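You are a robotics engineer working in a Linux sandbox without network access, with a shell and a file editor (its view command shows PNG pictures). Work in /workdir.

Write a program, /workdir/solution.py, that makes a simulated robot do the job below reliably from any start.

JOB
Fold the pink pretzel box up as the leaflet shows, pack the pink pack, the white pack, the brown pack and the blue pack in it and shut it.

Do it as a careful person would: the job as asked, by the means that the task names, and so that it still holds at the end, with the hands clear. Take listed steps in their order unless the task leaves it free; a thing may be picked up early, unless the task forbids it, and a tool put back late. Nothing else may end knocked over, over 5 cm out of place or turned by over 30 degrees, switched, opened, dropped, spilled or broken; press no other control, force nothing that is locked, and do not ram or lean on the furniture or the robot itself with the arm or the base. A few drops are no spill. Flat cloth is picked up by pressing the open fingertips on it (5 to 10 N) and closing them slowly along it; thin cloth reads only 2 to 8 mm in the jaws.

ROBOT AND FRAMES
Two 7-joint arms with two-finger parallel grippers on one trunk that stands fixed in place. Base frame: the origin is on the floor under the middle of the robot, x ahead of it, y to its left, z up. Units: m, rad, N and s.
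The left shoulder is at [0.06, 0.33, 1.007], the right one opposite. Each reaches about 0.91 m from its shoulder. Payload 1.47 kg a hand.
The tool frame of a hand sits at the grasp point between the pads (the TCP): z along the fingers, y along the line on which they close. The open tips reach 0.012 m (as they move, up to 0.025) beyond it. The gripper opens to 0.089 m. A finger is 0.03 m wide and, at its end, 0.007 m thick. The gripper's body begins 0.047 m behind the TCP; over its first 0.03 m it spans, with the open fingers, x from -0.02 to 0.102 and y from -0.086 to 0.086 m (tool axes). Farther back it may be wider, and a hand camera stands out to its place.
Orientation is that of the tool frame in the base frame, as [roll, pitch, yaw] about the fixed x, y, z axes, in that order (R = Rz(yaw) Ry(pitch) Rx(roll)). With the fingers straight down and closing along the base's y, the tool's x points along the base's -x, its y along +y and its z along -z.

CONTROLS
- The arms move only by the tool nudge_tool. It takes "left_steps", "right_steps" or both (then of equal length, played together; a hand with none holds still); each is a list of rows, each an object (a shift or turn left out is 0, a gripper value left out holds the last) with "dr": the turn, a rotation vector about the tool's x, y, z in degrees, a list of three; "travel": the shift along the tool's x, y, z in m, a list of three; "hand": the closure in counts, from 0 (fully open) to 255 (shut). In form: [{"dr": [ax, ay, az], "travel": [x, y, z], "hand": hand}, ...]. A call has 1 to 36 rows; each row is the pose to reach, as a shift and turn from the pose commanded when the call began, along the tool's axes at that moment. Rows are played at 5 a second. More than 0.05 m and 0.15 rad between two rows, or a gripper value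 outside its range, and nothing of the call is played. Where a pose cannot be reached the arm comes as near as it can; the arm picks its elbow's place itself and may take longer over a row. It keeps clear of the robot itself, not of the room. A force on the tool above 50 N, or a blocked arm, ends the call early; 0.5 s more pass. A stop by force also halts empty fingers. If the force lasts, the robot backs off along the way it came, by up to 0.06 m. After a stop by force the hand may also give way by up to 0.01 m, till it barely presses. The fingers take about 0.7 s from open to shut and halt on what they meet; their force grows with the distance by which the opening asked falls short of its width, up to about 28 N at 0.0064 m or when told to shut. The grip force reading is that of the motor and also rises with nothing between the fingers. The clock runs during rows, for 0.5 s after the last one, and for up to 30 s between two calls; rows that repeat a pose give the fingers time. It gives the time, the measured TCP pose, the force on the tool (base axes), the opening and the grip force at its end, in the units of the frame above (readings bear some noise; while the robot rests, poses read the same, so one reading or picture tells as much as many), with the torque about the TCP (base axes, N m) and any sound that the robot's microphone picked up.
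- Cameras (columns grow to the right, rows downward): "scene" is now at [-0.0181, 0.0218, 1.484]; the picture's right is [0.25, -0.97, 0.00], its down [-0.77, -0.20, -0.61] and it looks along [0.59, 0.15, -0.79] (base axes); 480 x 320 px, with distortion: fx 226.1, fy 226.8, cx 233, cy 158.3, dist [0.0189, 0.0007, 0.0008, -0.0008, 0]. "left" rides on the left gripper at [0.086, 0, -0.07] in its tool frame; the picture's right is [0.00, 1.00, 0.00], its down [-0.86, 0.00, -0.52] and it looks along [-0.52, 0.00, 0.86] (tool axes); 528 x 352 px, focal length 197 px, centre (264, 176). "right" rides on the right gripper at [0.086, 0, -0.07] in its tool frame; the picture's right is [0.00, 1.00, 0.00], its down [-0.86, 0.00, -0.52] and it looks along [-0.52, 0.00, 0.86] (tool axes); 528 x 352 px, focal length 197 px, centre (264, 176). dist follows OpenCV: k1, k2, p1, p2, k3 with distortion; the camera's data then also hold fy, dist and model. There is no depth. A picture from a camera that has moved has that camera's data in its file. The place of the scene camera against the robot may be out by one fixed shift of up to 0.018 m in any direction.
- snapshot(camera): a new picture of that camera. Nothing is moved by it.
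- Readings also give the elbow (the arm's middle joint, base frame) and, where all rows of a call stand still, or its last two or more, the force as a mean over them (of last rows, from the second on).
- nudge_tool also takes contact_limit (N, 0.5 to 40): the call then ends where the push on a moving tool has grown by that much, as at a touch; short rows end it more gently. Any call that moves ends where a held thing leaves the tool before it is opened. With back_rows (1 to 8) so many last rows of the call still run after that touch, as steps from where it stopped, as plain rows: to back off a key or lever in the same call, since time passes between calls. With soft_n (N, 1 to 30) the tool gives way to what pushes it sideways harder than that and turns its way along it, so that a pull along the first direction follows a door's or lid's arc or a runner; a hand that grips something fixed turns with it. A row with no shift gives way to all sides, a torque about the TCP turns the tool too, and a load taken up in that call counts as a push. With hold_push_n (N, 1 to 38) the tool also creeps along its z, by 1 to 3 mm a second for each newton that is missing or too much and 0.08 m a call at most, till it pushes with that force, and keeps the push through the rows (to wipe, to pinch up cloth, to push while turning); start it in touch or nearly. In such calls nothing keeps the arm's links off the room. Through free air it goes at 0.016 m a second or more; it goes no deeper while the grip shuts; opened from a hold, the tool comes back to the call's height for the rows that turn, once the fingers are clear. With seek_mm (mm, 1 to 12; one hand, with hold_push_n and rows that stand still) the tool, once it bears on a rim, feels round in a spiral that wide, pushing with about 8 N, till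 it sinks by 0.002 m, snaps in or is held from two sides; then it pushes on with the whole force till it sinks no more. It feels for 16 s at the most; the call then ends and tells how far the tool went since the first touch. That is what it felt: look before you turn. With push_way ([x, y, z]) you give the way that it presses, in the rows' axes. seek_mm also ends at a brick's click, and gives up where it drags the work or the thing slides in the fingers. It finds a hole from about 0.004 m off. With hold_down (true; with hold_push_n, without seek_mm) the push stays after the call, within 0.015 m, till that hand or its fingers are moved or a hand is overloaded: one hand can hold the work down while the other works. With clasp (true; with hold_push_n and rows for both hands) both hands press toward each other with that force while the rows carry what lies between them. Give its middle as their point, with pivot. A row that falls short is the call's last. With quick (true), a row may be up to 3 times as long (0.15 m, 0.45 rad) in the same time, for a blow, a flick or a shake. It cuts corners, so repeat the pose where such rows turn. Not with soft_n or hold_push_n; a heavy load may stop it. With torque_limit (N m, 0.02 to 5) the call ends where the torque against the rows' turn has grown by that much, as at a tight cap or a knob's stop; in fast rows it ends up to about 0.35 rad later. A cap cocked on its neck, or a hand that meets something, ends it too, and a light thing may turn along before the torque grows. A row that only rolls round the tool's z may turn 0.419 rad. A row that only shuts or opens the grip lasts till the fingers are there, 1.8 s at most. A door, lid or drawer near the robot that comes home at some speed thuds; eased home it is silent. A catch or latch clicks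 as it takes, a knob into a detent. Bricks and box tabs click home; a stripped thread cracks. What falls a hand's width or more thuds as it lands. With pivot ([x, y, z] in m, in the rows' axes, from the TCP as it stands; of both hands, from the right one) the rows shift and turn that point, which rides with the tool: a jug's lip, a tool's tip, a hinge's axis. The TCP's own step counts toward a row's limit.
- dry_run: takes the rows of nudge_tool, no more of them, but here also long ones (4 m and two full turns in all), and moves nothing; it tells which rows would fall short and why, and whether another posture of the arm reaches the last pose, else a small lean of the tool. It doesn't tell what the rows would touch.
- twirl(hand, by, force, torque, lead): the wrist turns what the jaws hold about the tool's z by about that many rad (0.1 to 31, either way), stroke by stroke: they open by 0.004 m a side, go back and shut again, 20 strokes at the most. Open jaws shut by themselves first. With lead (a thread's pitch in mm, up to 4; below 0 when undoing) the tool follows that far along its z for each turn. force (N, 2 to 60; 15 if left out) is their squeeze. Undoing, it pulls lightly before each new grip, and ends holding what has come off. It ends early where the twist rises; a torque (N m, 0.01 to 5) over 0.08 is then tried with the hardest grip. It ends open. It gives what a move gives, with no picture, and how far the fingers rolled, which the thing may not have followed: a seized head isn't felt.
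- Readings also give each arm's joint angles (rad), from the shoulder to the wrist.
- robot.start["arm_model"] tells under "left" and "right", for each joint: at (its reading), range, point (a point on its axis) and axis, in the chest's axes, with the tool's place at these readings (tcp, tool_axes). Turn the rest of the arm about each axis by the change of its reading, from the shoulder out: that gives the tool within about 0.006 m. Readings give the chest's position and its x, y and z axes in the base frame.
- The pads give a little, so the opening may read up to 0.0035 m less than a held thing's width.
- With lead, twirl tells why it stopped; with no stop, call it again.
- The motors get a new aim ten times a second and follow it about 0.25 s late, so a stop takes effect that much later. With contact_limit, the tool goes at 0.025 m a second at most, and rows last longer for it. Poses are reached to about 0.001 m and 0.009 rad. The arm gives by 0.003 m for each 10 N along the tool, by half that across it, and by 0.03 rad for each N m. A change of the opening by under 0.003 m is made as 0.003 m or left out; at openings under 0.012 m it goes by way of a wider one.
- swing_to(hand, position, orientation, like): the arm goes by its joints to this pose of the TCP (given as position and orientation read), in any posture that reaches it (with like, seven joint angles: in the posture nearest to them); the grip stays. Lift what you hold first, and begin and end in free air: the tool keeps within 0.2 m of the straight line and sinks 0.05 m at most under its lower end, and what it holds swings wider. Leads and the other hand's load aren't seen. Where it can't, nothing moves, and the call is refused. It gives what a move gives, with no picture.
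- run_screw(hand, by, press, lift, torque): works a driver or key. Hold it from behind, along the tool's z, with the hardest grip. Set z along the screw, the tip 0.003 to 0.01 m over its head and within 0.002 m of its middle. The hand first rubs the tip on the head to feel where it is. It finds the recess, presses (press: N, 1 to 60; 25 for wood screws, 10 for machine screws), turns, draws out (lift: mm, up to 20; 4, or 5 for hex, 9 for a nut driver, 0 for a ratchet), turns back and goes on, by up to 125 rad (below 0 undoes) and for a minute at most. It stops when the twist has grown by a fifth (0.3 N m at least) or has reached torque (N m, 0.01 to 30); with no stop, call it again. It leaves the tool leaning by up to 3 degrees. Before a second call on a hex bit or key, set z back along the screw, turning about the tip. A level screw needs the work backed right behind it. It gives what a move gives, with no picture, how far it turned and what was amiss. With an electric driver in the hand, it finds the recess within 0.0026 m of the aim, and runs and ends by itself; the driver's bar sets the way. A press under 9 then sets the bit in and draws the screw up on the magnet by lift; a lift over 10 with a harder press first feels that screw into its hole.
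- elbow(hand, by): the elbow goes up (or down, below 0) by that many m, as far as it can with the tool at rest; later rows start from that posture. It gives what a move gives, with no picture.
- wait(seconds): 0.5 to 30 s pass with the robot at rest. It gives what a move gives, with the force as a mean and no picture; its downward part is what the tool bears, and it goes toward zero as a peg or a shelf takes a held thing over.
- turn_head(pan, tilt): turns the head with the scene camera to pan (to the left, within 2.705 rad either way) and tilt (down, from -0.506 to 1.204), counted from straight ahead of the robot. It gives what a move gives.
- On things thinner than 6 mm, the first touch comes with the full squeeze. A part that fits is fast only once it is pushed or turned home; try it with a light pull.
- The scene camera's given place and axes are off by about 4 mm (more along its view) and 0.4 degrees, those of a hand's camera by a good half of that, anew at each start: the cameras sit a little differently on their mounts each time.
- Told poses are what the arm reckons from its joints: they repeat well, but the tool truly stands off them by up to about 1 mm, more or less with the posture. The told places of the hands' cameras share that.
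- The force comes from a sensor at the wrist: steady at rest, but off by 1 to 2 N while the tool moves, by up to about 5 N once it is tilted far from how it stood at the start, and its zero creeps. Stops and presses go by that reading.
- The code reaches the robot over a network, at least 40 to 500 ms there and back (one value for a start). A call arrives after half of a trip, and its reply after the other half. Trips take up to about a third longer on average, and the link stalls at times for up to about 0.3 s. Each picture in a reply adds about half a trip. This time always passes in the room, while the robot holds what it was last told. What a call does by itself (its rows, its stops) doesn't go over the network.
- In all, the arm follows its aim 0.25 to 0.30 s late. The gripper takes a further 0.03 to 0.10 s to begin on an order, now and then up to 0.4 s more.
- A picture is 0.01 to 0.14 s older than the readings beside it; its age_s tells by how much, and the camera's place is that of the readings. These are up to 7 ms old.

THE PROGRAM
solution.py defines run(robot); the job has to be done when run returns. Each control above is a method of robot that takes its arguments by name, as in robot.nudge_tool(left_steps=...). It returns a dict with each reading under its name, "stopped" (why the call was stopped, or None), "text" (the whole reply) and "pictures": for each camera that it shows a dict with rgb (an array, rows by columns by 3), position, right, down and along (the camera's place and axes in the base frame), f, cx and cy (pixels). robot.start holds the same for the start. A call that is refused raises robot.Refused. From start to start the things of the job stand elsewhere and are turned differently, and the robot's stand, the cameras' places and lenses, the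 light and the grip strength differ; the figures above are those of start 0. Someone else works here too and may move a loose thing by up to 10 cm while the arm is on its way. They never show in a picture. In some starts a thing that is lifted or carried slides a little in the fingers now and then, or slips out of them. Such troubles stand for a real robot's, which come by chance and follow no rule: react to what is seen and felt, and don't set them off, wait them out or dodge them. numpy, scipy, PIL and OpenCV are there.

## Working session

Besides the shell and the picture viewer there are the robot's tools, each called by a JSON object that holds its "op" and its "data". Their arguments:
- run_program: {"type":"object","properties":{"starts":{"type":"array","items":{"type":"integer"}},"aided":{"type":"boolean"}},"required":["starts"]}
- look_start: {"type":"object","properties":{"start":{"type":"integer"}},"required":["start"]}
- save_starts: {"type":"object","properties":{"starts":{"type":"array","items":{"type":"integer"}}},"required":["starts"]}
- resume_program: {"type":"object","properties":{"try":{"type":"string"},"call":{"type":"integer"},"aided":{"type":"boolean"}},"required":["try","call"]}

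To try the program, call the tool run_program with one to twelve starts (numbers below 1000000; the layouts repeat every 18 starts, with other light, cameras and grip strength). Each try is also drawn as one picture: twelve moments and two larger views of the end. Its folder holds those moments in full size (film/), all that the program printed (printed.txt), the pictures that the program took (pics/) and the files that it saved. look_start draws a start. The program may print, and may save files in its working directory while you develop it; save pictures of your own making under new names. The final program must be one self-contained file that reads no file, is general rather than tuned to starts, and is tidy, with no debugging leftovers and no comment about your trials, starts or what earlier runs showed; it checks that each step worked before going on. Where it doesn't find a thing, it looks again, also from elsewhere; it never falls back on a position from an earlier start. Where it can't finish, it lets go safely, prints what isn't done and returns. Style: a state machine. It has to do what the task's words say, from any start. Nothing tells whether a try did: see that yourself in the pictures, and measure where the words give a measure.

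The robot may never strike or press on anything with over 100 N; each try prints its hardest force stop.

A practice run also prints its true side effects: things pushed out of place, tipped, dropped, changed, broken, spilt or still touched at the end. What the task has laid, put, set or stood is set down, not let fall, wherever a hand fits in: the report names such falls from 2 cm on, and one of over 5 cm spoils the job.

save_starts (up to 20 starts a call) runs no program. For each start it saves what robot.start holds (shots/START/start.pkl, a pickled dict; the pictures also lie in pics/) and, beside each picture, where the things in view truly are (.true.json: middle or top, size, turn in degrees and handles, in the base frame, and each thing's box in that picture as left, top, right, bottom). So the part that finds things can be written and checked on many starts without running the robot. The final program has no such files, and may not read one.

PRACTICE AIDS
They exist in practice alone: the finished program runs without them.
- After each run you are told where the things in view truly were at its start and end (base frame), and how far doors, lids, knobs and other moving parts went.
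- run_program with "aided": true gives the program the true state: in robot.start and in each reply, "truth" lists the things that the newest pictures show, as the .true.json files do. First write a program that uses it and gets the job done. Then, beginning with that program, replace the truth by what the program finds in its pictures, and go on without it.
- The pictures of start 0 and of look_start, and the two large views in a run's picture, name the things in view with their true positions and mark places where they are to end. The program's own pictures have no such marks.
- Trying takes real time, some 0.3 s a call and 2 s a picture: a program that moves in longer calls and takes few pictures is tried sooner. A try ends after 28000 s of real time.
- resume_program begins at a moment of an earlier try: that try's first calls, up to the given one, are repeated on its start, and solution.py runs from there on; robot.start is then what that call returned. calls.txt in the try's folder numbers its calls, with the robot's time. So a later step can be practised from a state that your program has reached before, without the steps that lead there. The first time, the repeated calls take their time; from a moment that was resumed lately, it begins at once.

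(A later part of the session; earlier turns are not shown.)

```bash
    at = lambda u, z: box.pose((SIDES[side] * (u + PAD), -50, z), grip_axes(0))
    arm.travel(at(124, 85), height=90)
    arm.move(at(124, 36), step=20)
    arm.move(at(86, 36), at(104, 40), step=10)
    arm.move(at(108, 90))


def scoop(arm, hinge, camera, length, last):
    """Get a finger pad under a row of panels where it overhangs the table, and swing the row up."""
    pad = lambda r, z, lean=20.0: outer_pad(hinge, camera, r, z, lean)
    arm.travel(pad(length + 10, 22))
    arm.tare()
    arm.lower(pad(length + 8, -10))
    arm.strained = True
    arm.move(pad(length - 3.5, -10), step=6)
    arm.move(*[pad(*polar(length - np.interp(a, (0, 40, 90), (4, 12, 17)), a), np.interp(a, (40, 90), (20, 0)))
               for a in np.r_[0:last:10, last]], step=12)


def front_hinge(box, u=0.0):
    return box.child(u, -WALL, -90)


def raise_front_wall(arm, box):
    hinge = front_hinge(box, -64)
    scoop(arm, hinge, 90, 112, 102)
    arm.move(outer_pad(hinge, 90, 10, 95, 0), outer_pad(hinge, 90, 45, 88, 0), outer_pad(hinge, 90, 100, 80, 0),
             outer_pad(hinge, 90, 110, 130, 0), step=15)
    arm.resync()


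def straddle(hinge, wall, inner, along, lean, width=None):
    """The inner finger's tip on the inner wall and the outer one's on the front wall, which stand at these angles."""
    tip = polar(54, wall) + polar(4.7, wall + min(inner - wall - 12, 90)) + polar(along, inner)
    tip += polar(CARD / 2, inner - 90) + (0, CARD / 2)
    normal, across = polar(1, wall - 90), polar(1, -lean)
    if width is None:
        width = (CARD / 2 - (tip - (0, CARD / 2)) @ normal) / (across @ normal)
    return outer_pad(hinge, 90, *(tip + across * width), lean, width)


def roll_inner_wall(arm, box):
    """Roll the inner wall over the front ears, and draw its tabs down to their slots."""
    hinge = front_hinge(box)
    at = lambda r, z, lean, width: outer_pad(hinge, 90, r, z, lean, width)
    arm.travel(at(122, 45, 45, 0))
    arm.move(at(75, 45, 45, 0), step=12)
    arm.move(*[straddle(hinge, *state) for state in (
        (40, 85, 32, 45, 0), (65, 115, 32, 45, 30), (83, 140, 32, 45, 46), (89, 165, 33, 43), (90, 190, 35, 36),
        (90, 215, 36, 25), (90, 240, 36, 12), (90, 250, 36, 8), (90, 260, 36, 3), (90, 270, 36, 0))], step=8, close=6)
    pinch = lambda z, width: hinge.pose((-2.4, 0, z), grip_axes(90), width)
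    arm.move(pinch(20, 0), pinch(20, 0))
    require(2.5 < arm.opening < 9, 'the inner wall did not come down against the front wall')
    arm.strained = True
    arm.move(pinch(8, 0), step=3)
    arm.move(pinch(8, 9), pinch(14, 26), close=9)
    arm.move(pinch(85, 26))
    arm.resync()


def press_tabs(arm, box, u):
    """Press on the wall's top, ever harder, until both tabs have clicked home."""
    over = lambda z: box.pose((u, -WALL + 2.4, z), grip_axes(0))
    arm.move(over(75))
    arm.tare()
    arm.move(over(60), step=4)
    for newtons in (10, 20, 29, 38):
        if arm.rig.clicks < 2:
            arm.press(newtons, -Z)
    arm.withdraw(75)


def tuck_ear(arm, box, side):
    """Pinch a back ear flat against its side, so that it springs back no further than square."""
    def at(degrees, z=24.0):
        along, across = polar(45, degrees)
        return box.pose((SIDES[side] * (83 - across / 2), 86.5 + along + PAD, z), grip_axes(90), across + 5)
    arm.travel(at(60, 85), height=85)
    arm.move(at(60), step=15)
    arm.move(*[at(a) for a in range(70, 181, 10)], step=10, close=8)
    arm.move(*[at(a) for a in (160, 130, 100, 80)], at(80, 85), step=15, close=15)


def raise_back_wall(arm, box):
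    """Scoop the lid up, pull the back wall upright by it, and lay the lid back for its wings to be folded."""
    hinge = box.child(-60, LID, 90)
    grip = lambda point, width=0.0: hinge.pose((point[0], 0, point[1]), grip_axes(-90), width)
    along_lid = lambda wall, lid, length: polar(54, wall) - (54, 0) + polar(length, lid)
    scoop(arm, hinge, -90, 212, 90)
    arm.move(outer_pad(hinge, -90, CARD / 2, 190, 0, 8), close=20)
    arm.move(grip((0, 190)), grip((0, 190)))
    arm.tare()
    arm.move(*[grip(along_lid(a, np.interp(a, (45, 90), (90, 104)), 178)) for a in range(20, 91, 10)], step=10)
    pull = hinge.axes @ turn(Y, -104) @ X
    arm.press(6, pull, rows=12)
    upright = arm.force @ pull < -3
    arm.move(*[grip(along_lid(wall, lid, 167) + (0, 17)) for wall, lid in
               ((75, 100), (55, 90), (35, 75), (20, 60), (10, 45), (5, 30), (2, 20))], step=14)
    arm.move(arm.shifted(width=50), close=12)
    arm.resync()
    arm.move(arm.raised(185), step=15)
    require(upright, 'the back wall did not come up')


def swing_lid_over(arm, box):
    """Lift the lid by its overhanging corner, stand the back wall up, and ease the wings and the flap in."""
    at = lambda u, v, z, lean=35.0: box.pose((u, v, z), grip_axes(0, 90, lean))

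    def behind_lid(u, wall, lid, along, lean):
        return at(u, *(WALL, 0) + polar(54, wall) + polar(along, wall + lid) + polar(6, wall + lid - 90), lean)
    arm.travel(at(-72, FLAP + 26, 22))
    arm.tare()
    arm.lower(at(-72, FLAP + 22, -17))
    arm.move(at(-72, FLAP + 2, -17), step=8)
    arm.move(*[behind_lid(*state) for state in
               ((-72, 0, 10, 160, 35), (-68, 5, 25, 152, 35), (-60, 15, 45, 148, 40), (-30, 25, 65, 140, 40))], step=12)
    arm.move(at(0, 135, 60), at(0, 128, 22), at(0, 108, 24), at(0, 94.5, 32), at(0, 94, 50), step=10)
    for state in ((42, 12, 35), (52, 18, 32), (62, 28, 28), (69, 45, 22), (74, 60, 16), (78, 70, 12), (83, 75, 8)):
        arm.move(behind_lid(0, 90, *state), step=6)
        require(np.linalg.norm(arm.force) < 12, 'the lid caught on something')


def press_lid_home(arm, box):
    at = lambda v, z: box.pose((0, v, z), grip_axes(0))
    arm.move(at(-20, 70), at(-55, 68), step=8)
    arm.tare()
    arm.press(8, -Z, rows=12)
    shut = arm.height < 58
    arm.withdraw()
    require(shut, 'the lid did not go down')


# ---------------------------------------------------------------- handling the packs
# A pack's frame has x along its length; the fingers close across it.

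GRIP_HEIGHT, SQUEEZED = 10.0, PACK[1] - 3


class Grip:
    """How a pack is held: the wrist's lean, and how far behind the pack's middle the fingers are."""

    def __init__(self, lean=0.0, behind=0.0):
        self.lean, self.behind = lean, behind

    def pose(self, place, lift, width):
        z = GRIP_HEIGHT + lift + 5 * math.sin(math.radians(self.lean))
        return place.pose((-self.behind, 0, z), grip_axes(0, 180, self.lean), width)

    def suits(self, arm, place):
        return all(arm.reaches(self.pose(place, lift, SQUEEZED)) for lift in (0, 100))


def take_pack(arm, place, grip):
    arm.move(grip.pose(place, 20, 64), close=40)
    arm.tare()
    arm.move(grip.pose(place, 0, 64), step=6, contact_limit=4)
    require(arm.height < PACK[2] - 3, 'a finger came down on the pack')
    arm.move(arm.shifted(width=SQUEEZED), arm.shifted(width=SQUEEZED), close=8)
    require(abs(arm.opening - PACK[1]) < 2.2, 'the pack is not in the fingers')
    arm.carrying = True


def set_pack_down(arm, place, grip, floor=0.0):
    arm.tare()
    arm.move(grip.pose(place, floor, SQUEEZED), step=8, contact_limit=3)
    require(arm.height < GRIP_HEIGHT + floor + 12, 'the pack came down on something')
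    arm.carrying = False
    arm.move(arm.shifted(width=58), arm.shifted(width=58), arm.shifted(Z * 30, 58), step=12)


def push_pack(arm, place, by):
    """Push a pack that lies in the box sideways, to its left or (below 0) its right."""
    side = math.copysign(1, by)
    at = lambda y, z, width=0.0: place.pose((0, y, z), grip_axes(0), width)
    arm.move(at(-side * 10, 60, 30), at(-side * 46, 45), at(-side * 46, 30), step=15)
    arm.lower(at(-side * 46, 9))
    arm.move(at(by - side * 39.5, 9), at(by - side * 46, 9), step=6)
E
cat > dev/job.py <<'E'


# ---------------------------------------------------------------- the job

STEPS = {'fold_sides': 'the sides are not up', 'fold_ears': 'the ears are not in',
         'raise_front': 'the front wall is not up', 'lock_front': 'the inner wall is not in its slots',
         'raise_back': 'the back wall is not up', 'fold_wings': 'the wings and the flap are not in',
         'fill': 'not every pack is in the box', 'shut': 'the lid is not shut'}
TRAY = {'far side': 90, 'near side': 90, 'front wall': 90, 'wall top': 87, 'inner wall': 93,
        'far front ear': 90, 'near front ear': 90}
# colour: where it is set down in the box (u, v, heading), how far it is pushed aside, where it is gripped
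STOWAGE = {'pink': ((22, -33, 90), -23, 0), 'white': ((-34, -21, 0), -23, 0),
           'brown': ((-22, 39, 90), 23, 0), 'blue': ((24, 47, 0), 0, 22)}
MOST_SETBACKS = 10


class Job:
    """The state machine. Each state gives the next one; after a setback it goes on with a new survey."""

    def __init__(self, robot):
        self.rig = Rig(robot)
        self.left, self.right = self.rig.left, self.rig.right
        self.todo, self.to_stow = list(STEPS), list(STOWAGE)
        self.box, self.table, self.packs = Box(500, 150, 0), None, {}
        self.hold, self.calibrated = None, False

    def run(self):
        state, setbacks = self.survey, 0
        while state:
            try:
                state = state()
            except Setback as reason:
                setbacks += 1
                print(f'{state.__name__}: {reason}')
                self.let_go()
                state = self.survey if setbacks < MOST_SETBACKS else None
        print('Not done: ' + ', '.join(STEPS[step] for step in self.todo) + '.' if self.todo else 'Done.')

    def next_step(self):
        return getattr(self, self.todo[0])

    def step_done(self):
        self.todo.pop(0)
        return self.next_step() if self.todo else None

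    def let_go(self):
        """Put down what is held and lift both hands clear, whatever has happened."""
        self.hold = None
        for arm in (self.right, self.left):
            for action in (self.put_down, self.open_up, lambda arm: arm.withdraw(150)):
                try:
                    action(arm)
                except Setback as reason:
                    print(f'letting go: {reason}')

    def put_down(self, arm):
        carrying, arm.carrying = arm.carrying, False
        if carrying and arm.opening > SQUEEZED + 0.8:
            arm.move(arm.shifted(Z * (GRIP_HEIGHT - arm.height)), step=8, contact_limit=3)

    def open_up(self, arm):
        if arm.opening > arm.width + 0.8:
            arm.move(arm.shifted(width=min(arm.opening + 10, OPEN)), close=8)

    # ------------------------------------------------------------ where things are and where they belong

    @property
    def locked(self):
        return 'lock_front' not in self.todo

    @property
    def loose(self):
        return [name for name, angle in self.box.angles.items() if angle and not (self.locked and name in TRAY)]

    def station(self, locked):
        """Where the box is worked on: there the panels that are to be lifted next overhang the table's edge."""
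        inward, y, yaw = (135, 20, 18) if locked else (88, 130, -14)
        return Frame(self.table.edge + inward, min(y, self.table.left_end - 375), yaw)

    def check_box(self, sight, held=False):
        """Follow the box in a new picture."""
        box = fit_box(self.box, [sight], self.loose, 2.0 if held else 20.0)
        require(box or held, 'the box is not where it was')
        self.box = box or self.box
        return sight

    def stand_by(self, arm):
        """Wait beside the box, looking at it."""
        arm.travel(self.box.pose((10, 290 if arm is self.left else -190, 165), grip_axes(0), arm.width))
        return arm.look()

    def unpin(self):
        if self.hold:
            arm, self.hold = getattr(self, self.hold.hand), None
            arm.withdraw()
            self.stand_by(arm)

    def pin(self, hold):
        """Have one hand pin the box in this way; gives the other hand."""
        arm, other = (self.left, self.right) if hold.hand == 'left' else (self.right, self.left)
        if self.hold is not hold:
            self.unpin()
            self.check_box(self.stand_by(other))
            arm.travel(hold.over(self.box, 110 - hold.point[2]))
            self.check_box(other.look())
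            require(self.box.near(self.station(self.locked), 14, 3), 'the box has moved')
            hold.apply(arm, self.box)
            self.hold = hold
            self.check_box(other.look())
        return other

    # ------------------------------------------------------------ getting ready

    def survey(self):
        """Find the table, the box and the packs."""
        sights = []
        for x, spread in ((500, 0), (640, -60), (430, 120)):
            for arm, y in ((self.left, 290 + spread), (self.right, -230 - spread)):
                arm.travel(BASE.pose((x, y, 285), grip_axes(0, 180, 25)), height=240)
            sights += [self.left.look(), self.right.look()]
            box = self.find_box(sights[-2:])
            if box is None:
                continue
            self.box = box
            if not self.calibrated:
                self.calibrate(sights[-2:])
            self.table = Table(sights)
            self.packs = find_packs(sights, self.box, self.table)
            if set(self.to_stow) <= set(self.packs):
                return self.clear
        raise Setback('the box or a pack was not found')

    def find_box(self, sights):
        box = search_box(self.box, sights)
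        fitted = fit_box(box, sights, self.loose)
        if fitted is None:
            for name in ('back wall', 'lid', 'front wall', 'far side', 'near side', 'far wing', 'near wing', 'flap'):
                if not (self.locked and name in TRAY):
                    box = read_fold(box, sights, name)
            fitted = fit_box(search_box(box, sights), sights, [name for name in PANELS if box.angles[name]])
        return fitted

    def calibrate(self, sights):
        """Find how the hand cameras sit on their mounts, from views of the blank from several sides."""
        for arm, v, heading in ((self.left, 200, 90), (self.left, -10, -90), (self.right, -140, -90)):
            x, y, _ = self.box.world((0, v, 0))
            if arm is self.right:
                self.left.travel(BASE.pose((430, 450, 240), grip_axes(0)))
                y = min(y, 60)
            arm.travel(BASE.pose((min(x - 30, 540), y, 200), grip_axes(heading)))
            sights = sights + [arm.look()]
        box = fit_box(self.box, sights, mounts=(self.left.mount, self.right.mount))
        if box is None:
            self.left.mount[:] = self.right.mount[:] = 0
            raise Setback('the views of the blank do not agree')
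        self.box, self.calibrated = box, True

    def work_area(self):
        """A map of all that the box and the fingers will still sweep over."""
        stops = [self.box] + [self.station(locked) for locked in (False, True)[self.locked:]]
        areas = []
        for start, end in zip(stops, stops[1:]):
            front = -135 if end.yaw == stops[-1].yaw else -228
            areas += [rectangle(start.toward(end, share), (-160, 160), (front, 380)) for share in np.linspace(0, 1, 8)]
        return on_map(areas) > 0

    def parking_place(self, name, grip, heading):
        """The nearest bare place for that pack that is out of the way and within easy reach."""
        footprint = lambda place, more: rectangle(place, (-37 - more, 37 + more), (-26 - more, 26 + more))
        others = on_map([footprint(place, 12) for other, place in self.packs.items() if other != name]) > 0
        free = self.table.bare & ~others & ~self.work_area()
        xs, ys, _ = np.moveaxis(table_grid(MAP_X, MAP_Y, 0), -1, 0)
        shoulder, pack = self.right.kinematics.shoulder, self.packs[name]
        handy = (np.hypot(xs - shoulder[0], ys - shoulder[1]) < 660) & (xs < self.table.edge + 260)
        options = []
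        for yaw, room in ((0, (17, 19)), (90, (17, 17)), (-90, (17, 17))):
            fits = cv2.erode(free.astype(np.uint8), np.ones(room, np.uint8), borderValue=0) > 0
            cost = np.hypot(xs - pack.x, ys - pack.y) + 4 * np.maximum(self.table.edge + 80 - xs, 0) + abs(yaw - heading) / 3
            options += [(cost[i, j], Frame(xs[i, j], ys[i, j], yaw)) for i, j in np.argwhere(fits & handy)]
        tried = []
        for _, place in sorted(options, key=lambda option: option[0]):
            if not any(place.near(other, 25, 1) for other in tried):
                if grip.suits(self.right, place) and Grip().suits(self.right, place):
                    return place
                tried.append(place)
        raise Setback(f'there is no room for the {name} pack')

    def plan_grip(self, place, behind=0.0, leans=(0, 15, 30, 42)):
        """The end of the pack to turn the camera to, and the grip, that keep the hand back from the table's rear."""
        shoulder = self.right.kinematics.shoulder
        outward = math.degrees(math.atan2(place.y - shoulder[1], place.x - shoulder[0]))
        body = np.array([(x, y, -70) for x, y in ((102, -35), (102, 35), (0, -86), (0, 86))])
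        options = []
        for lean in leans:
            for end in (0, 180):
                grip, turned = Grip(lean, behind), Frame(place.x, place.y, (place.yaw + end + 180) % 360 - 180)
                askew = abs((turned.yaw - outward + 180) % 360 - 180)
                tip, R, _ = grip.pose(turned, 0, SQUEEZED)
                rear = ((tip + body @ R.T) @ (1, 0, -0.45)).max() + 0.45 * TABLE - self.table.edge
                if askew < 125 and grip.suits(self.right, turned):
                    options.append((max(rear, 345) + 0.3 * lean + 0.02 * askew, turned, grip))
        require(options, 'a pack is out of reach')
        return min(options, key=lambda option: option[0])[1:]

    def pick_up(self, name, place, grip):
        """Close in on a pack, looking again on the way, and grip it."""
        self.right.travel(grip.pose(place, 100, 64))
        for lift, within in ((40, 30), (40, 8), (40, 8)):
            seen = refine_pack(self.right.look(), self.box, place, within)
            require(seen, f'the {name} pack is not where it was')
            arrived, place = self.right.height < 60 and seen.near(place, 3, 5), seen
            if arrived:
                break
            self.right.move(grip.pose(place, lift, 64))
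        self.packs[name] = place
        take_pack(self.right, place, grip)

    def clear(self):
        """Move every pack that is in the way, or awkward to reach, to a bare place."""
        busy = self.work_area()
        for name in sorted(self.to_stow, key=lambda name: self.packs[name].x):
            pack = self.packs[name]
            if np.any(on_map([rectangle(pack, (-37, 37), (-26, 26))])[busy]) or not self.handy(pack):
                place, grip = self.plan_grip(pack)
                goal = self.parking_place(name, grip, place.yaw)
                self.left.travel(BASE.pose((400, 480, 240), grip_axes(0))) if self.left.aim[1] < 470 else None
                self.pick_up(name, place, grip)
                self.right.move(self.right.raised(55))
                self.right.travel(grip.pose(goal, 30, SQUEEZED), height=55)
                set_pack_down(self.right, goal, grip)
                self.packs[name] = goal
        return self.align

    def handy(self, pack):
        return np.hypot(*(pack.origin - self.right.kinematics.shoulder)[:2]) < 680 and pack.x < self.table.edge + 290

    def align(self):
        """Bring the box to its station."""
        goal = self.station(self.locked)
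        arm, other = (self.right, self.left) if self.locked else (self.left, self.right)
        self.unpin()
        other.travel(BASE.pose((400, 480 if other is self.left else -330, 240), grip_axes(0), other.width))
        for _ in range(7):
            if self.locked:
                self.check_box(self.stand_by(arm))
            else:
                arm.travel(self.box.pose((10, 60, 190), grip_axes(0), OPEN))
                self.check_box(arm.look())
            if self.box.near(goal, 6, 1.2):
                return self.next_step()
            if self.locked:
                grip_front_wall(arm, self.box)
                slide_by_front_wall(arm, self.box, goal)
                release_front_wall(arm)
                self.box = self.box.at(goal)
            else:
                drag(arm, self.box, goal)
                arm.move(arm.raised(190))
                self.box = search_box(self.box.at(goal), [arm.look()])
        raise Setback('the box would not come to its station')

    # ------------------------------------------------------------ the leaflet's steps

    def fold(self, name, hinge, camera, length, last, enough, **how):
        """Fold one panel with the left hand until it is seen to stay up."""
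        for _ in range(5):
            if self.box.angles[name] >= enough:
                return
            fold_panel(self.left, hinge(), camera, length, last, **how)
            self.left.move(hinge().pose((8, 0, 150), grip_axes(camera), OPEN))
            sight = self.left.look()
            self.box = read_fold(self.box.folded({name: last / 2}), [sight], name)
            self.check_box(sight, held=True)
        require(self.box.angles[name] >= enough, f'the {name} would not stay up')

    def fold_sides(self):
        self.pin(FLOOR_FRONT)
        for side, s in SIDES.items():
            self.fold(side + ' side', lambda: self.box.child(s * SIDE, 40, 90 - 90 * s), 90 * s, 54, 149, 48,
                      overhang=side == 'near')
        return self.step_done()

    def fold_ears(self):
        for end, hold in (('back', FLOOR_FRONT), ('front', FLOOR_BACK)):
            for _ in range(3):
                out = [side for side in SIDES if self.box.angles[f'{side} {end} ear'] < 55]
                if not out:
                    break
                arm = self.pin(hold)
                arm.move(arm.shifted(width=0), close=45)
                for side in out:
                    fold_ear(arm, self.box, side, end)
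                    self.box = self.box.folded({f'{side} {end} ear': 83, side + ' side': 58})
                sight = self.stand_by(arm)
                for side in out:
                    self.box = read_fold(self.box, [sight], f'{side} {end} ear')
                self.check_box(sight, held=True)
            require(all(self.box.angles[f'{side} {end} ear'] >= 55 for side in SIDES), f'a {end} ear would not stay in')
        return self.step_done()

    def square_sides(self):
        """Stand the sides upright and keep them so by pressing on the back ears."""
        if self.hold is not BACK_EARS:
            arm = self.pin(FLOOR_BACK)
            arm.move(arm.shifted(width=0), close=45)
            for side in SIDES:
                straighten_side(arm, self.box, side)
                self.box = self.box.folded({side + ' side': 74})
            self.stand_by(arm)
            self.pin(BACK_EARS)
            self.box = self.box.folded({'far side': 90, 'near side': 90})

    def raise_front(self):
        self.square_sides()
        for _ in range(3):
            raise_front_wall(self.right, self.box)
            sight = self.stand_by(self.right)
            self.box = read_fold(self.box.folded({'front wall': 45, 'wall top': 8}), [sight], 'front wall')
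            self.check_box(sight, held=True)
            if self.box.angles['front wall'] > 25:
                return self.step_done()
        raise Setback('the front wall would not stay up')

    def lock_front(self):
        self.square_sides()
        self.rig.clicks = 0
        self.box = self.box.folded({'front wall': 50, 'wall top': 50, 'inner wall': 45})
        roll_inner_wall(self.right, self.box)
        for u in (0, 45, -45):
            if self.rig.clicks < 2:
                press_tabs(self.right, self.box, u)
        self.box = self.box.folded(TRAY)
        self.stand_by(self.right)
        require(self.rig.clicks >= 2, 'the tabs did not click home')
        self.step_done()
        return self.align

    def raise_back(self):
        self.check_box(self.stand_by(self.left))
        grip_front_wall(self.right, self.box)
        for side in SIDES:
            tuck_ear(self.left, self.box, side)
            self.box = self.box.folded({side + ' back ear': 90})
        self.stand_by(self.left)
        release_front_wall(self.right)
        self.pin(FLOOR_MIDDLE)
        raise_back_wall(self.left, self.box)
        self.box = self.box.folded({'back wall': 3, 'lid': 8, 'flap': 34})
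        return self.step_done()

    def fold_wings(self):
        self.pin(LID_FLAT)
        self.box = self.box.folded({'back wall': 0, 'lid': 0})
        for side, s in SIDES.items():
            self.fold(side + ' wing', lambda: self.box.child(s * WING, 255, 90 - 90 * s), 90 * s, 46, 175, 80,
                      overhang=side == 'near')
        self.fold('flap', lambda: self.box.child(15, FLAP, 90), -90, 45, 175, 80, narrow=40)
        self.stand_by(self.left)
        self.unpin()
        return self.step_done()

    def fill(self):
        if not self.to_stow:
            return self.step_done()
        arm, name = self.right, self.to_stow[0]
        spot, push, behind = STOWAGE[name]
        self.left.travel(BASE.pose((400, 480, 240), grip_axes(0))) if self.left.aim[1] < 470 else None
        place, grip = self.plan_grip(self.packs[name], behind, leans=(0,))
        self.pick_up(name, place, grip)
        arm.travel(grip.pose(self.box.child(*spot), 75, SQUEEZED), height=85)
        self.check_box(arm.look())
        goal = self.box.child(*spot)
        arm.move(grip.pose(goal, 60, SQUEEZED))
        set_pack_down(arm, goal, grip, CARD)
        if push:
            push_pack(arm, goal, push)
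        arm.move(arm.raised(110))
        goal = goal.child(0, push, 0)
        seen = refine_pack(arm.look(), self.box, goal, 15, CARD)
        require(seen and seen.distance(goal) < 8, f'the {name} pack is not in its place')
        self.to_stow.pop(0)
        return self.fill

    def shut(self):
        self.pin(WALL_TOP)
        swing_lid_over(self.left, self.box)
        self.hold = None
        self.right.move(*[self.right.shifted(self.box.axes @ by) for by in ((0, -4, 9), (0, -20, 40), (0, -110, 80))], step=10)
        self.right.resync()
        self.box = self.box.folded({'back wall': 88, 'lid': 89, 'flap': 90})
        press_lid_home(self.left, self.box)
        self.stand_by(self.left)
        sight = self.stand_by(self.right)
        self.box = read_fold(self.box, [sight], 'lid')
        require(self.box.angles['lid'] > 82, 'the lid sprang open')
        return self.step_done()


def run(robot):
    Job(robot).run()
E
cat > dev/dbg.py <<'E'


# ================================================================ debugging wrapper (not in the final program)
import pickle, traceback, sys, time
np.set_printoptions(suppress=True, precision=1, linewidth=200)
LOG = open('log.txt', 'w'); SEEN = {}; SHOTS = []; J = [None]; CALLS = [0]
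NAMES = {'left side': 'near side', 'right side': 'far side', 'lid flap': 'flap', 'left lid wing': 'near wing', 'right lid wing': 'far wing',
         **{f'{a} {e} ear': f'{b} {e} ear' for a, b in (('left', 'near'), ('right', 'far')) for e in ENDS}}
def log(*a): print(*a, file=LOG, flush=True)
def short(n): return ''.join(w[0] for w in n.split()) if ' ' in n else n[:2]
def truth():
    return {NAMES.get(n, n): t for t in J[0].rig.reply.get('truth', []) for n in [t['name'].replace('pink pretzel box ', '')]}
def true_pose():
    T = truth()
    if 'pink pretzel box' not in T: return None
    t = T['pink pretzel box']; A = [(0, 0)]; B = [t['centre'][:2]]
    for n, uv in (('back wall', (0, WALL)), ('front wall', (0, -WALL)), ('far side', (SIDE, 0)), ('near side', (-SIDE, 0))):
        if n in T: A.append(uv); B.append(T[n]['pivot'][:2])
    A = np.array(A, float) @ (1, 1j); B = np.array(B) * 1000 @ (1, 1j)
    r = np.vdot(A - A.mean(), B - B.mean()); r = r / abs(r) if len(A) > 2 else np.exp(1j * math.radians(t['yaw'])); c = B.mean() - r * A.mean()
    return Frame(c.real, c.imag, math.degrees(np.angle(r)))
def changes():
    out = []
    for n, t in truth().items():
        if 'now' in t and n in PANELS and abs(t['now'] - SEEN.get(n, 0)) > 2.5: SEEN[n] = t['now']; out.append(f"{short(n)}={t['now']:.0f}")
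    return ' '.join(out)
def fr(f): return 'None' if f is None else f'[{f.x:.0f} {f.y:.0f} {f.yaw:.1f}]'
_call = Rig.call
def call(self, control, **a):
    CALLS[0] += 1
    if control in ('nudge_tool', 'swing_to'): who = sys._getframe(2).f_code.co_name + '<' + sys._getframe(3).f_code.co_name
    r = _call(self, control, **a)
    if control in ('nudge_tool', 'swing_to'):
        arm = self.left if 'left_steps' in a or a.get('hand') == 'left' else self.right; b = J[0].box
        log(f"   #{CALLS[0]} t{r['time_s']:.0f} {arm.hand[0]} {who} {b.local(arm.tip)} F{arm.force @ b.axes} w{arm.opening:.1f}", changes(), (r['stopped'] or '')[:90], r.get('heard') or '')
        r.pop('heard', None)
    return r
Rig.call = call
_look = Arm.look
def look(self):
    s = _look(self); p = self.rig.reply['pictures'][self.hand]; s.index = len(SHOTS)
    SHOTS.append(dict({k: v for k, v in p.items() if k != 'rgb'}, rgb=cv2.imencode('.png', np.asarray(p['rgb'], np.uint8))[1], hand=self.hand, mount=self.mount.copy(),
                      truth=self.rig.reply.get('truth'), box=(J[0].box.x, J[0].box.y, J[0].box.yaw, dict(J[0].box.angles)), call=CALLS[0]))
    return s
Arm.look = look
_fit = fit_box
def fit_box(box, sights, loose=(), *a, **k):
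    b = _fit(box, sights, loose, *a, **k); t = true_pose(); T = truth()
    log('  FIT', [s.index for s in sights], fr(b), getattr(b, 'agreement', ''), 'err', '' if not (b and t) else f'{t.local(b.origin)[:2]} {b.yaw - t.yaw:.1f}',
        ' '.join(f"{short(n)}={b.angles[n]:.0f}" + (f"({T[n]['now']:.0f})" if n in T else '') for n in loose) if b else fr(t), changes())
    return b
_read = read_fold
def read_fold(box, sights, name):
    b = _read(box, sights, name); T = truth(); log('  READ', [s.index for s in sights], name, b.angles[name], T[name]['now'] if name in T else ''); return b
_refine = refine_pack
def refine_pack(sight, box, place, *a):
    p = _refine(sight, box, place, *a); ts = [Frame(t['centre'][0] * 1000, t['centre'][1] * 1000, t['yaw'] + 90) for n, t in truth().items() if n.endswith('pack')]
    t = min(ts, key=place.distance) if ts else None; log('  PACK', sight.index, 'guess', fr(place), 'seen', fr(p), 'true', fr(t)); return p
def staged(name):
    f = getattr(Job, name)
    def g(self):
        j = self; log(f"STATE {name} #{CALLS[0]} t{self.rig.reply['time_s']:.0f}")
        pickle.dump(dict(todo=j.todo, to_stow=j.to_stow, box=(j.box.x, j.box.y, j.box.yaw, j.box.angles), table=j.table and vars(j.table), packs={n: (p.x, p.y, p.yaw) for n, p in j.packs.items()},
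                         hold=[k for k, v in globals().items() if isinstance(v, Hold) and v is j.hold], calibrated=j.calibrated, state=name, model={k: j.rig.robot.start[k] for k in ('arm_model', 'chest position')},
                         arms=[(a.aim, a.aim_axes, a.width, a.zero, a.mount, a.strained) for a in (j.left, j.right)]), open(f'state_{CALLS[0]}_{name}.pkl', 'wb'))
        if name in STOP_AT: return None
        try: out = f(self)
        except Setback as e: log('SETBACK', name, e); print('SETBACK', end=' '); FAILS.append(1); assert len(FAILS) <= MAX_FAILS, 'too many'; raise
        if name == 'survey': log('  table', j.table.edge, j.table.left_end, {n: fr(p) for n, p in j.packs.items()}, j.left.mount, j.right.mount)
        return out
    g.__name__ = name; setattr(Job, name, g)
FAILS = []; STOP_AT = (); MAX_FAILS = 2; RESUME = None
for n in ('survey', 'clear', 'align', *STEPS): staged(n)
def run(robot):
    s = RESUME and pickle.loads(RESUME)
    if s: robot.start.update(s['model']); CALLS[0] = RESUME_CALL
    j = J[0] = Job(robot)
    if s:
        j.todo, j.to_stow, j.box, j.calibrated = s['todo'], s['to_stow'], Box(*s['box']), s['calibrated']
        if s['table']: j.table = Table.__new__(Table); vars(j.table).update(s['table'])
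        j.packs = {n: Frame(*p) for n, p in s['packs'].items()}; j.hold = globals()[s['hold'][0]] if s['hold'] else None
        for a, v in zip((j.left, j.right), s['arms']): a.aim, a.aim_axes, a.width, a.zero, a.mount, a.strained = v
        first = [getattr(j, s['state'])]; survey = j.survey
        def entry():
            if first: return first.pop()()
            return survey()
        entry.__name__ = 'survey'; j.survey = entry
    try: j.run()
    except Exception: log(traceback.format_exc()); print(traceback.format_exc()[-400:])
    pickle.dump(SHOTS, open('shots.pkl', 'wb')); log('END', j.rig.reply['time_s'], j.todo)
E
cat > dev/mk.sh <<'E'
#!/bin/bash
# mk.sh final | mk.sh ["extra python"] [state pickle]
cd /workdir; cat dev/core.py dev/eyes.py dev/skills.py dev/job.py > solution.py
if [ "$1" != final ]; then cat dev/dbg.py >> solution.py; echo -e "$1" >> solution.py
  if [ -n "$2" ]; then python3 -c "import sys,re;f=sys.argv[1];print('RESUME =',open(f,'rb').read());print('RESUME_CALL =',re.search(r'state_(\d+)',f).group(1))" $2 >> solution.py; fi
fi
python3 -c "import ast;ast.parse(open('solution.py').read())"
E
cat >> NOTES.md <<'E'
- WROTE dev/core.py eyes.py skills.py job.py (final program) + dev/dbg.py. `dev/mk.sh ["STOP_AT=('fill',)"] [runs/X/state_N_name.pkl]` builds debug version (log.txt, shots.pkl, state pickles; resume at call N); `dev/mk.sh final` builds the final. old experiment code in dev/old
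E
dev/mk.sh "STOP_AT=('fold_sides',)"; python3 -m pyflakes solution.py 2>&1 | head
```

```text
python3.13: No module named pyflakes
```

{"op": "run_program", "data": {"starts": [10,6], "aided": true}}

```text
start 10: the program ran to its end; ended at 410 s after 248 calls; force stops 0; side effects: none; picture: runs/045_start10/film.png
truly, at the start (base frame, m): pink pretzel box middle [0.629, 0.169, 0.741], turned -26.0 degrees; pink pack middle [0.518, -0.025, 0.752], turned 7.0 degrees; pink pretzel box inside top [0.629, 0.17, 0.742], turned -26.0 degrees; white pack middle [0.562, -0.132, 0.75], turned -93.0 degrees; brown pack middle [0.778, -0.045, 0.75], turned -6.0 degrees; blue pack middle [0.679, -0.076, 0.75], turned -123.0 degrees; pink pretzel box left side middle [0.529, 0.217, 0.741], turned to 0.0 degrees (shut 90.0, open 0.0); pink pretzel box left back ear middle [0.579, 0.319, 0.741], turned to 0.0 degrees (shut 90.0, open 0.0); pink pretzel box back wall middle [0.679, 0.271, 0.741], turned to -0.0 degrees (shut 90.0, open 0.0); pink pretzel box left front ear middle [0.479, 0.115, 0.741], turned to -0.0 degrees (shut 90.0, open 0.0); pink pretzel box front wall middle [0.578, 0.066, 0.741], turned to -0.0 degrees (shut 90.0, open 0.0); pink pretzel box right side middle [0.728, 0.12, 0.741], turned to -0.0 degrees (shut 90.0, open 0.0); pink pretzel box right back ear middle [0.777, 0.222, 0.741], turned to 0.0 degrees (shut 90.0, open 0.0); pink pretzel box left lid wing middle [0.637, 0.419, 0.741], turned to 0.0 degrees (shut 90.0, open 0.0); pink pretzel box lid middle [0.727, 0.371, 0.741], turned to 0.0 degrees (shut 90.0, open 0.0); pink pretzel box wall top middle [0.566, 0.04, 0.741], turned to -0.0 degrees (shut 90.0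, open 0.0)
truly, at the end (base frame, m): pink pretzel box middle [0.538, 0.129, 0.741], turned -16.0 degrees; pink pack middle [0.51, -0.214, 0.75], turned -1.0 degrees; pink pretzel box inside top [0.539, 0.13, 0.742], turned -16.0 degrees; white pack middle [0.512, -0.315, 0.75], turned -89.0 degrees; brown pack middle [0.581, -0.451, 0.75], turned -2.0 degrees; blue pack middle [0.676, -0.455, 0.75], turned -89.0 degrees; pink pretzel box back wall middle [0.569, 0.239, 0.741], turned to -0.0 degrees (shut 90.0, open 0.0); pink pretzel box left side middle [0.432, 0.158, 0.741], turned to 0.0 degrees (shut 90.0, open 0.0); pink pretzel box right side middle [0.645, 0.099, 0.741], turned to 0.0 degrees (shut 90.0, open 0.0); pink pretzel box front wall middle [0.508, 0.019, 0.741], turned to 0.0 degrees (shut 90.0, open 0.0); pink pretzel box left back ear middle [0.463, 0.268, 0.741], turned to 0.0 degrees (shut 90.0, open 0.0); pink pretzel box right back ear middle [0.675, 0.208, 0.741], turned to 0.0 degrees (shut 90.0, open 0.0); pink pretzel box wall top middle [0.5, -0.01, 0.741], turned to 0.0 degrees (shut 90.0, open 0.0); pink pretzel box left front ear middle [0.401, 0.049, 0.741], turned to -0.0 degrees (shut 90.0, open 0.0); pink pretzel box right front ear middle [0.614, -0.011, 0.741], turned to 0.0 degrees (shut 90.0, open 0.0); pink pretzel box inner wall middle [0.492, -0.038, 0.741], turned to -0.0 degrees (shut 90.0, open 0.0)
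truly, parts that move: pink pretzel box left side turns from 90 (shut) to 0 (open) degrees: 0 at the start, 0 to 0 on the way, 0 at the end; pink pretzel box left back ear turns from 90 (shut) to 0 (open) degrees: 0 at the start, 0 to 0 on the way, 0 at the end; pink pretzel box back wall turns from 90 (shut) to 0 (open) degrees: -0 at the start, -0 to -0 on the way, -0 at the end; pink pretzel box left front ear turns from 90 (shut) to 0 (open) degrees: -0 at the start, -0 to -0 on the way, -0 at the end; pink pretzel box front wall turns from 90 (shut) to 0 (open) degrees: -0 at the start, -0 to -0 on the way, 0 at the end; pink pretzel box right side turns from 90 (shut) to 0 (open) degrees: -0 at the start, -0 to -0 on the way, 0 at the end; pink pretzel box right back ear turns from 90 (shut) to 0 (open) degrees: 0 at the start, 0 to 0 on the way, 0 at the end; pink pretzel box left lid wing turns from 90 (shut) to 0 (open) degrees: 0 at the start, 0 to 0 on the way, 0 at the end
SETBACK clear: the pack came down on something
SETBACK align: the box would not come to its station
SETBACK  ~~~~~^^
  File "solution.py", line 932, in run
    state = state()
  File "solution.py", line 1369, in g
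    except Setback as e: log('SETBACK', name, e); print('SETBACK', end=' '); FAILS.append(1); assert len(FAILS) <= MAX_FAILS, 'too many'; raise
                                                                                                     ^^^^^^^^^^^^^^^^^^^^^^^
AssertionError: too many

start 6: the program ran to its end; ended at 148 s after 105 calls; force stops 0; side effects: wb pack blue is still touched; picture: runs/045_start6/film.png
truly, at the start (base frame, m): pink pretzel box middle [0.459, 0.251, 0.741], turned 15.0 degrees; pink pack middle [0.372, 0.011, 0.75], turned -150.0 degrees; pink pretzel box inside top [0.459, 0.252, 0.742], turned 15.0 degrees; white pack middle [0.387, -0.109, 0.75], turned -71.0 degrees; brown pack middle [0.482, -0.025, 0.75], turned -97.0 degrees; blue pack middle [0.652, -0.03, 0.75], turned 96.0 degrees; pink pretzel box back wall middle [0.43, 0.362, 0.741], turned to -0.0 degrees (shut 90.0, open 0.0); pink pretzel box right side middle [0.566, 0.279, 0.741], turned to -0.0 degrees (shut 90.0, open 0.0); pink pretzel box left side middle [0.352, 0.223, 0.741], turned to -0.0 degrees (shut 90.0, open 0.0); pink pretzel box right back ear middle [0.537, 0.389, 0.741], turned to 0.0 degrees (shut 90.0, open 0.0); pink pretzel box left back ear middle [0.324, 0.333, 0.741], turned to 0.0 degrees (shut 90.0, open 0.0); pink pretzel box front wall middle [0.488, 0.141, 0.741], turned to -0.0 degrees (shut 90.0, open 0.0); pink pretzel box wall top middle [0.496, 0.112, 0.741], turned to -0.0 degrees (shut 90.0, open 0.0); pink pretzel box right front ear middle [0.595, 0.169, 0.741], turned to -0.0 degrees (shut 90.0, open 0.0); pink pretzel box left front ear middle [0.381, 0.113, 0.741], turned to -0.0 degrees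 (shut 90.0, open 0.0); pink pretzel box lid middle [0.402, 0.469, 0.741], turned to 0.0 degrees (shut 90.0, open 0.0)
truly, at the end (base frame, m): pink pretzel box middle [0.459, 0.251, 0.741], turned 15.0 degrees; pink pack middle [0.355, -0.206, 0.75], turned -179.0 degrees; pink pretzel box inside top [0.459, 0.252, 0.742], turned 15.0 degrees; white pack middle [0.389, -0.45, 0.75], turned -90.0 degrees; brown pack middle [0.484, -0.45, 0.75], turned -90.0 degrees; blue pack middle [0.65, -0.029, 0.794], turned 96.0 degrees; pink pretzel box inner wall middle [0.503, 0.084, 0.741], turned to -0.0 degrees (shut 90.0, open 0.0); pink pretzel box wall top middle [0.496, 0.112, 0.741], turned to -0.0 degrees (shut 90.0, open 0.0); pink pretzel box right front ear middle [0.595, 0.169, 0.741], turned to -0.0 degrees (shut 90.0, open 0.0); pink pretzel box front wall middle [0.488, 0.141, 0.741], turned to -0.0 degrees (shut 90.0, open 0.0); pink pretzel box lid middle [0.402, 0.469, 0.741], turned to 0.0 degrees (shut 90.0, open 0.0); pink pretzel box lid flap middle [0.375, 0.572, 0.741], turned to 0.0 degrees (shut 90.0, open 0.0); pink pretzel box right lid wing middle [0.5, 0.498, 0.741], turned to 0.0 degrees (shut 90.0, open 0.0); pink pretzel box left lid wing middle [0.303, 0.447, 0.741], turned to 0.0 degrees (shut 90.0, open 0.0); pink pretzel box back wall middle [0.43, 0.362, 0.741], turned to -0.0 degrees (shut 90.0, open 0.0); white tray middle [0.51, -0.29, 0.75], turned -90.0 degrees
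truly, parts that move: pink pretzel box back wall turns from 90 (shut) to 0 (open) degrees: -0 at the start, -0 to -0 on the way, -0 at the end; pink pretzel box right side turns from 90 (shut) to 0 (open) degrees: -0 at the start, -0 to -0 on the way, -0 at the end; pink pretzel box left side turns from 90 (shut) to 0 (open) degrees: -0 at the start, -0 to -0 on the way, -0 at the end; pink pretzel box right back ear turns from 90 (shut) to 0 (open) degrees: 0 at the start, 0 to 0 on the way, 0 at the end; pink pretzel box left back ear turns from 90 (shut) to 0 (open) degrees: 0 at the start, 0 to 0 on the way, 0 at the end; pink pretzel box front wall turns from 90 (shut) to 0 (open) degrees: -0 at the start, -0 to -0 on the way, -0 at the end; pink pretzel box wall top turns from 90 (shut) to 0 (open) degrees: -0 at the start, -0 to -0 on the way, -0 at the end; pink pretzel box right front ear turns from 90 (shut) to 0 (open) degrees: -0 at the start, -0 to -0 on the way, -0 at the end
SETBACK clear: the pink pack is not where it was
SETBACK clear: swing_to was refused: it found no way there; nothing moved
SETBACK  ~~~~~^^
  File "solution.py", line 932, in run
    state = state()
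  File "solution.py", line 1369, in g
    except Setback as e: log('SETBACK', name, e); print('SETBACK', end=' '); FAILS.append(1); assert len(FAILS) <= MAX_FAILS, 'too many'; raise
                                                                                                     ^^^^^^^^^^^^^^^^^^^^^^^
AssertionError: too many
```

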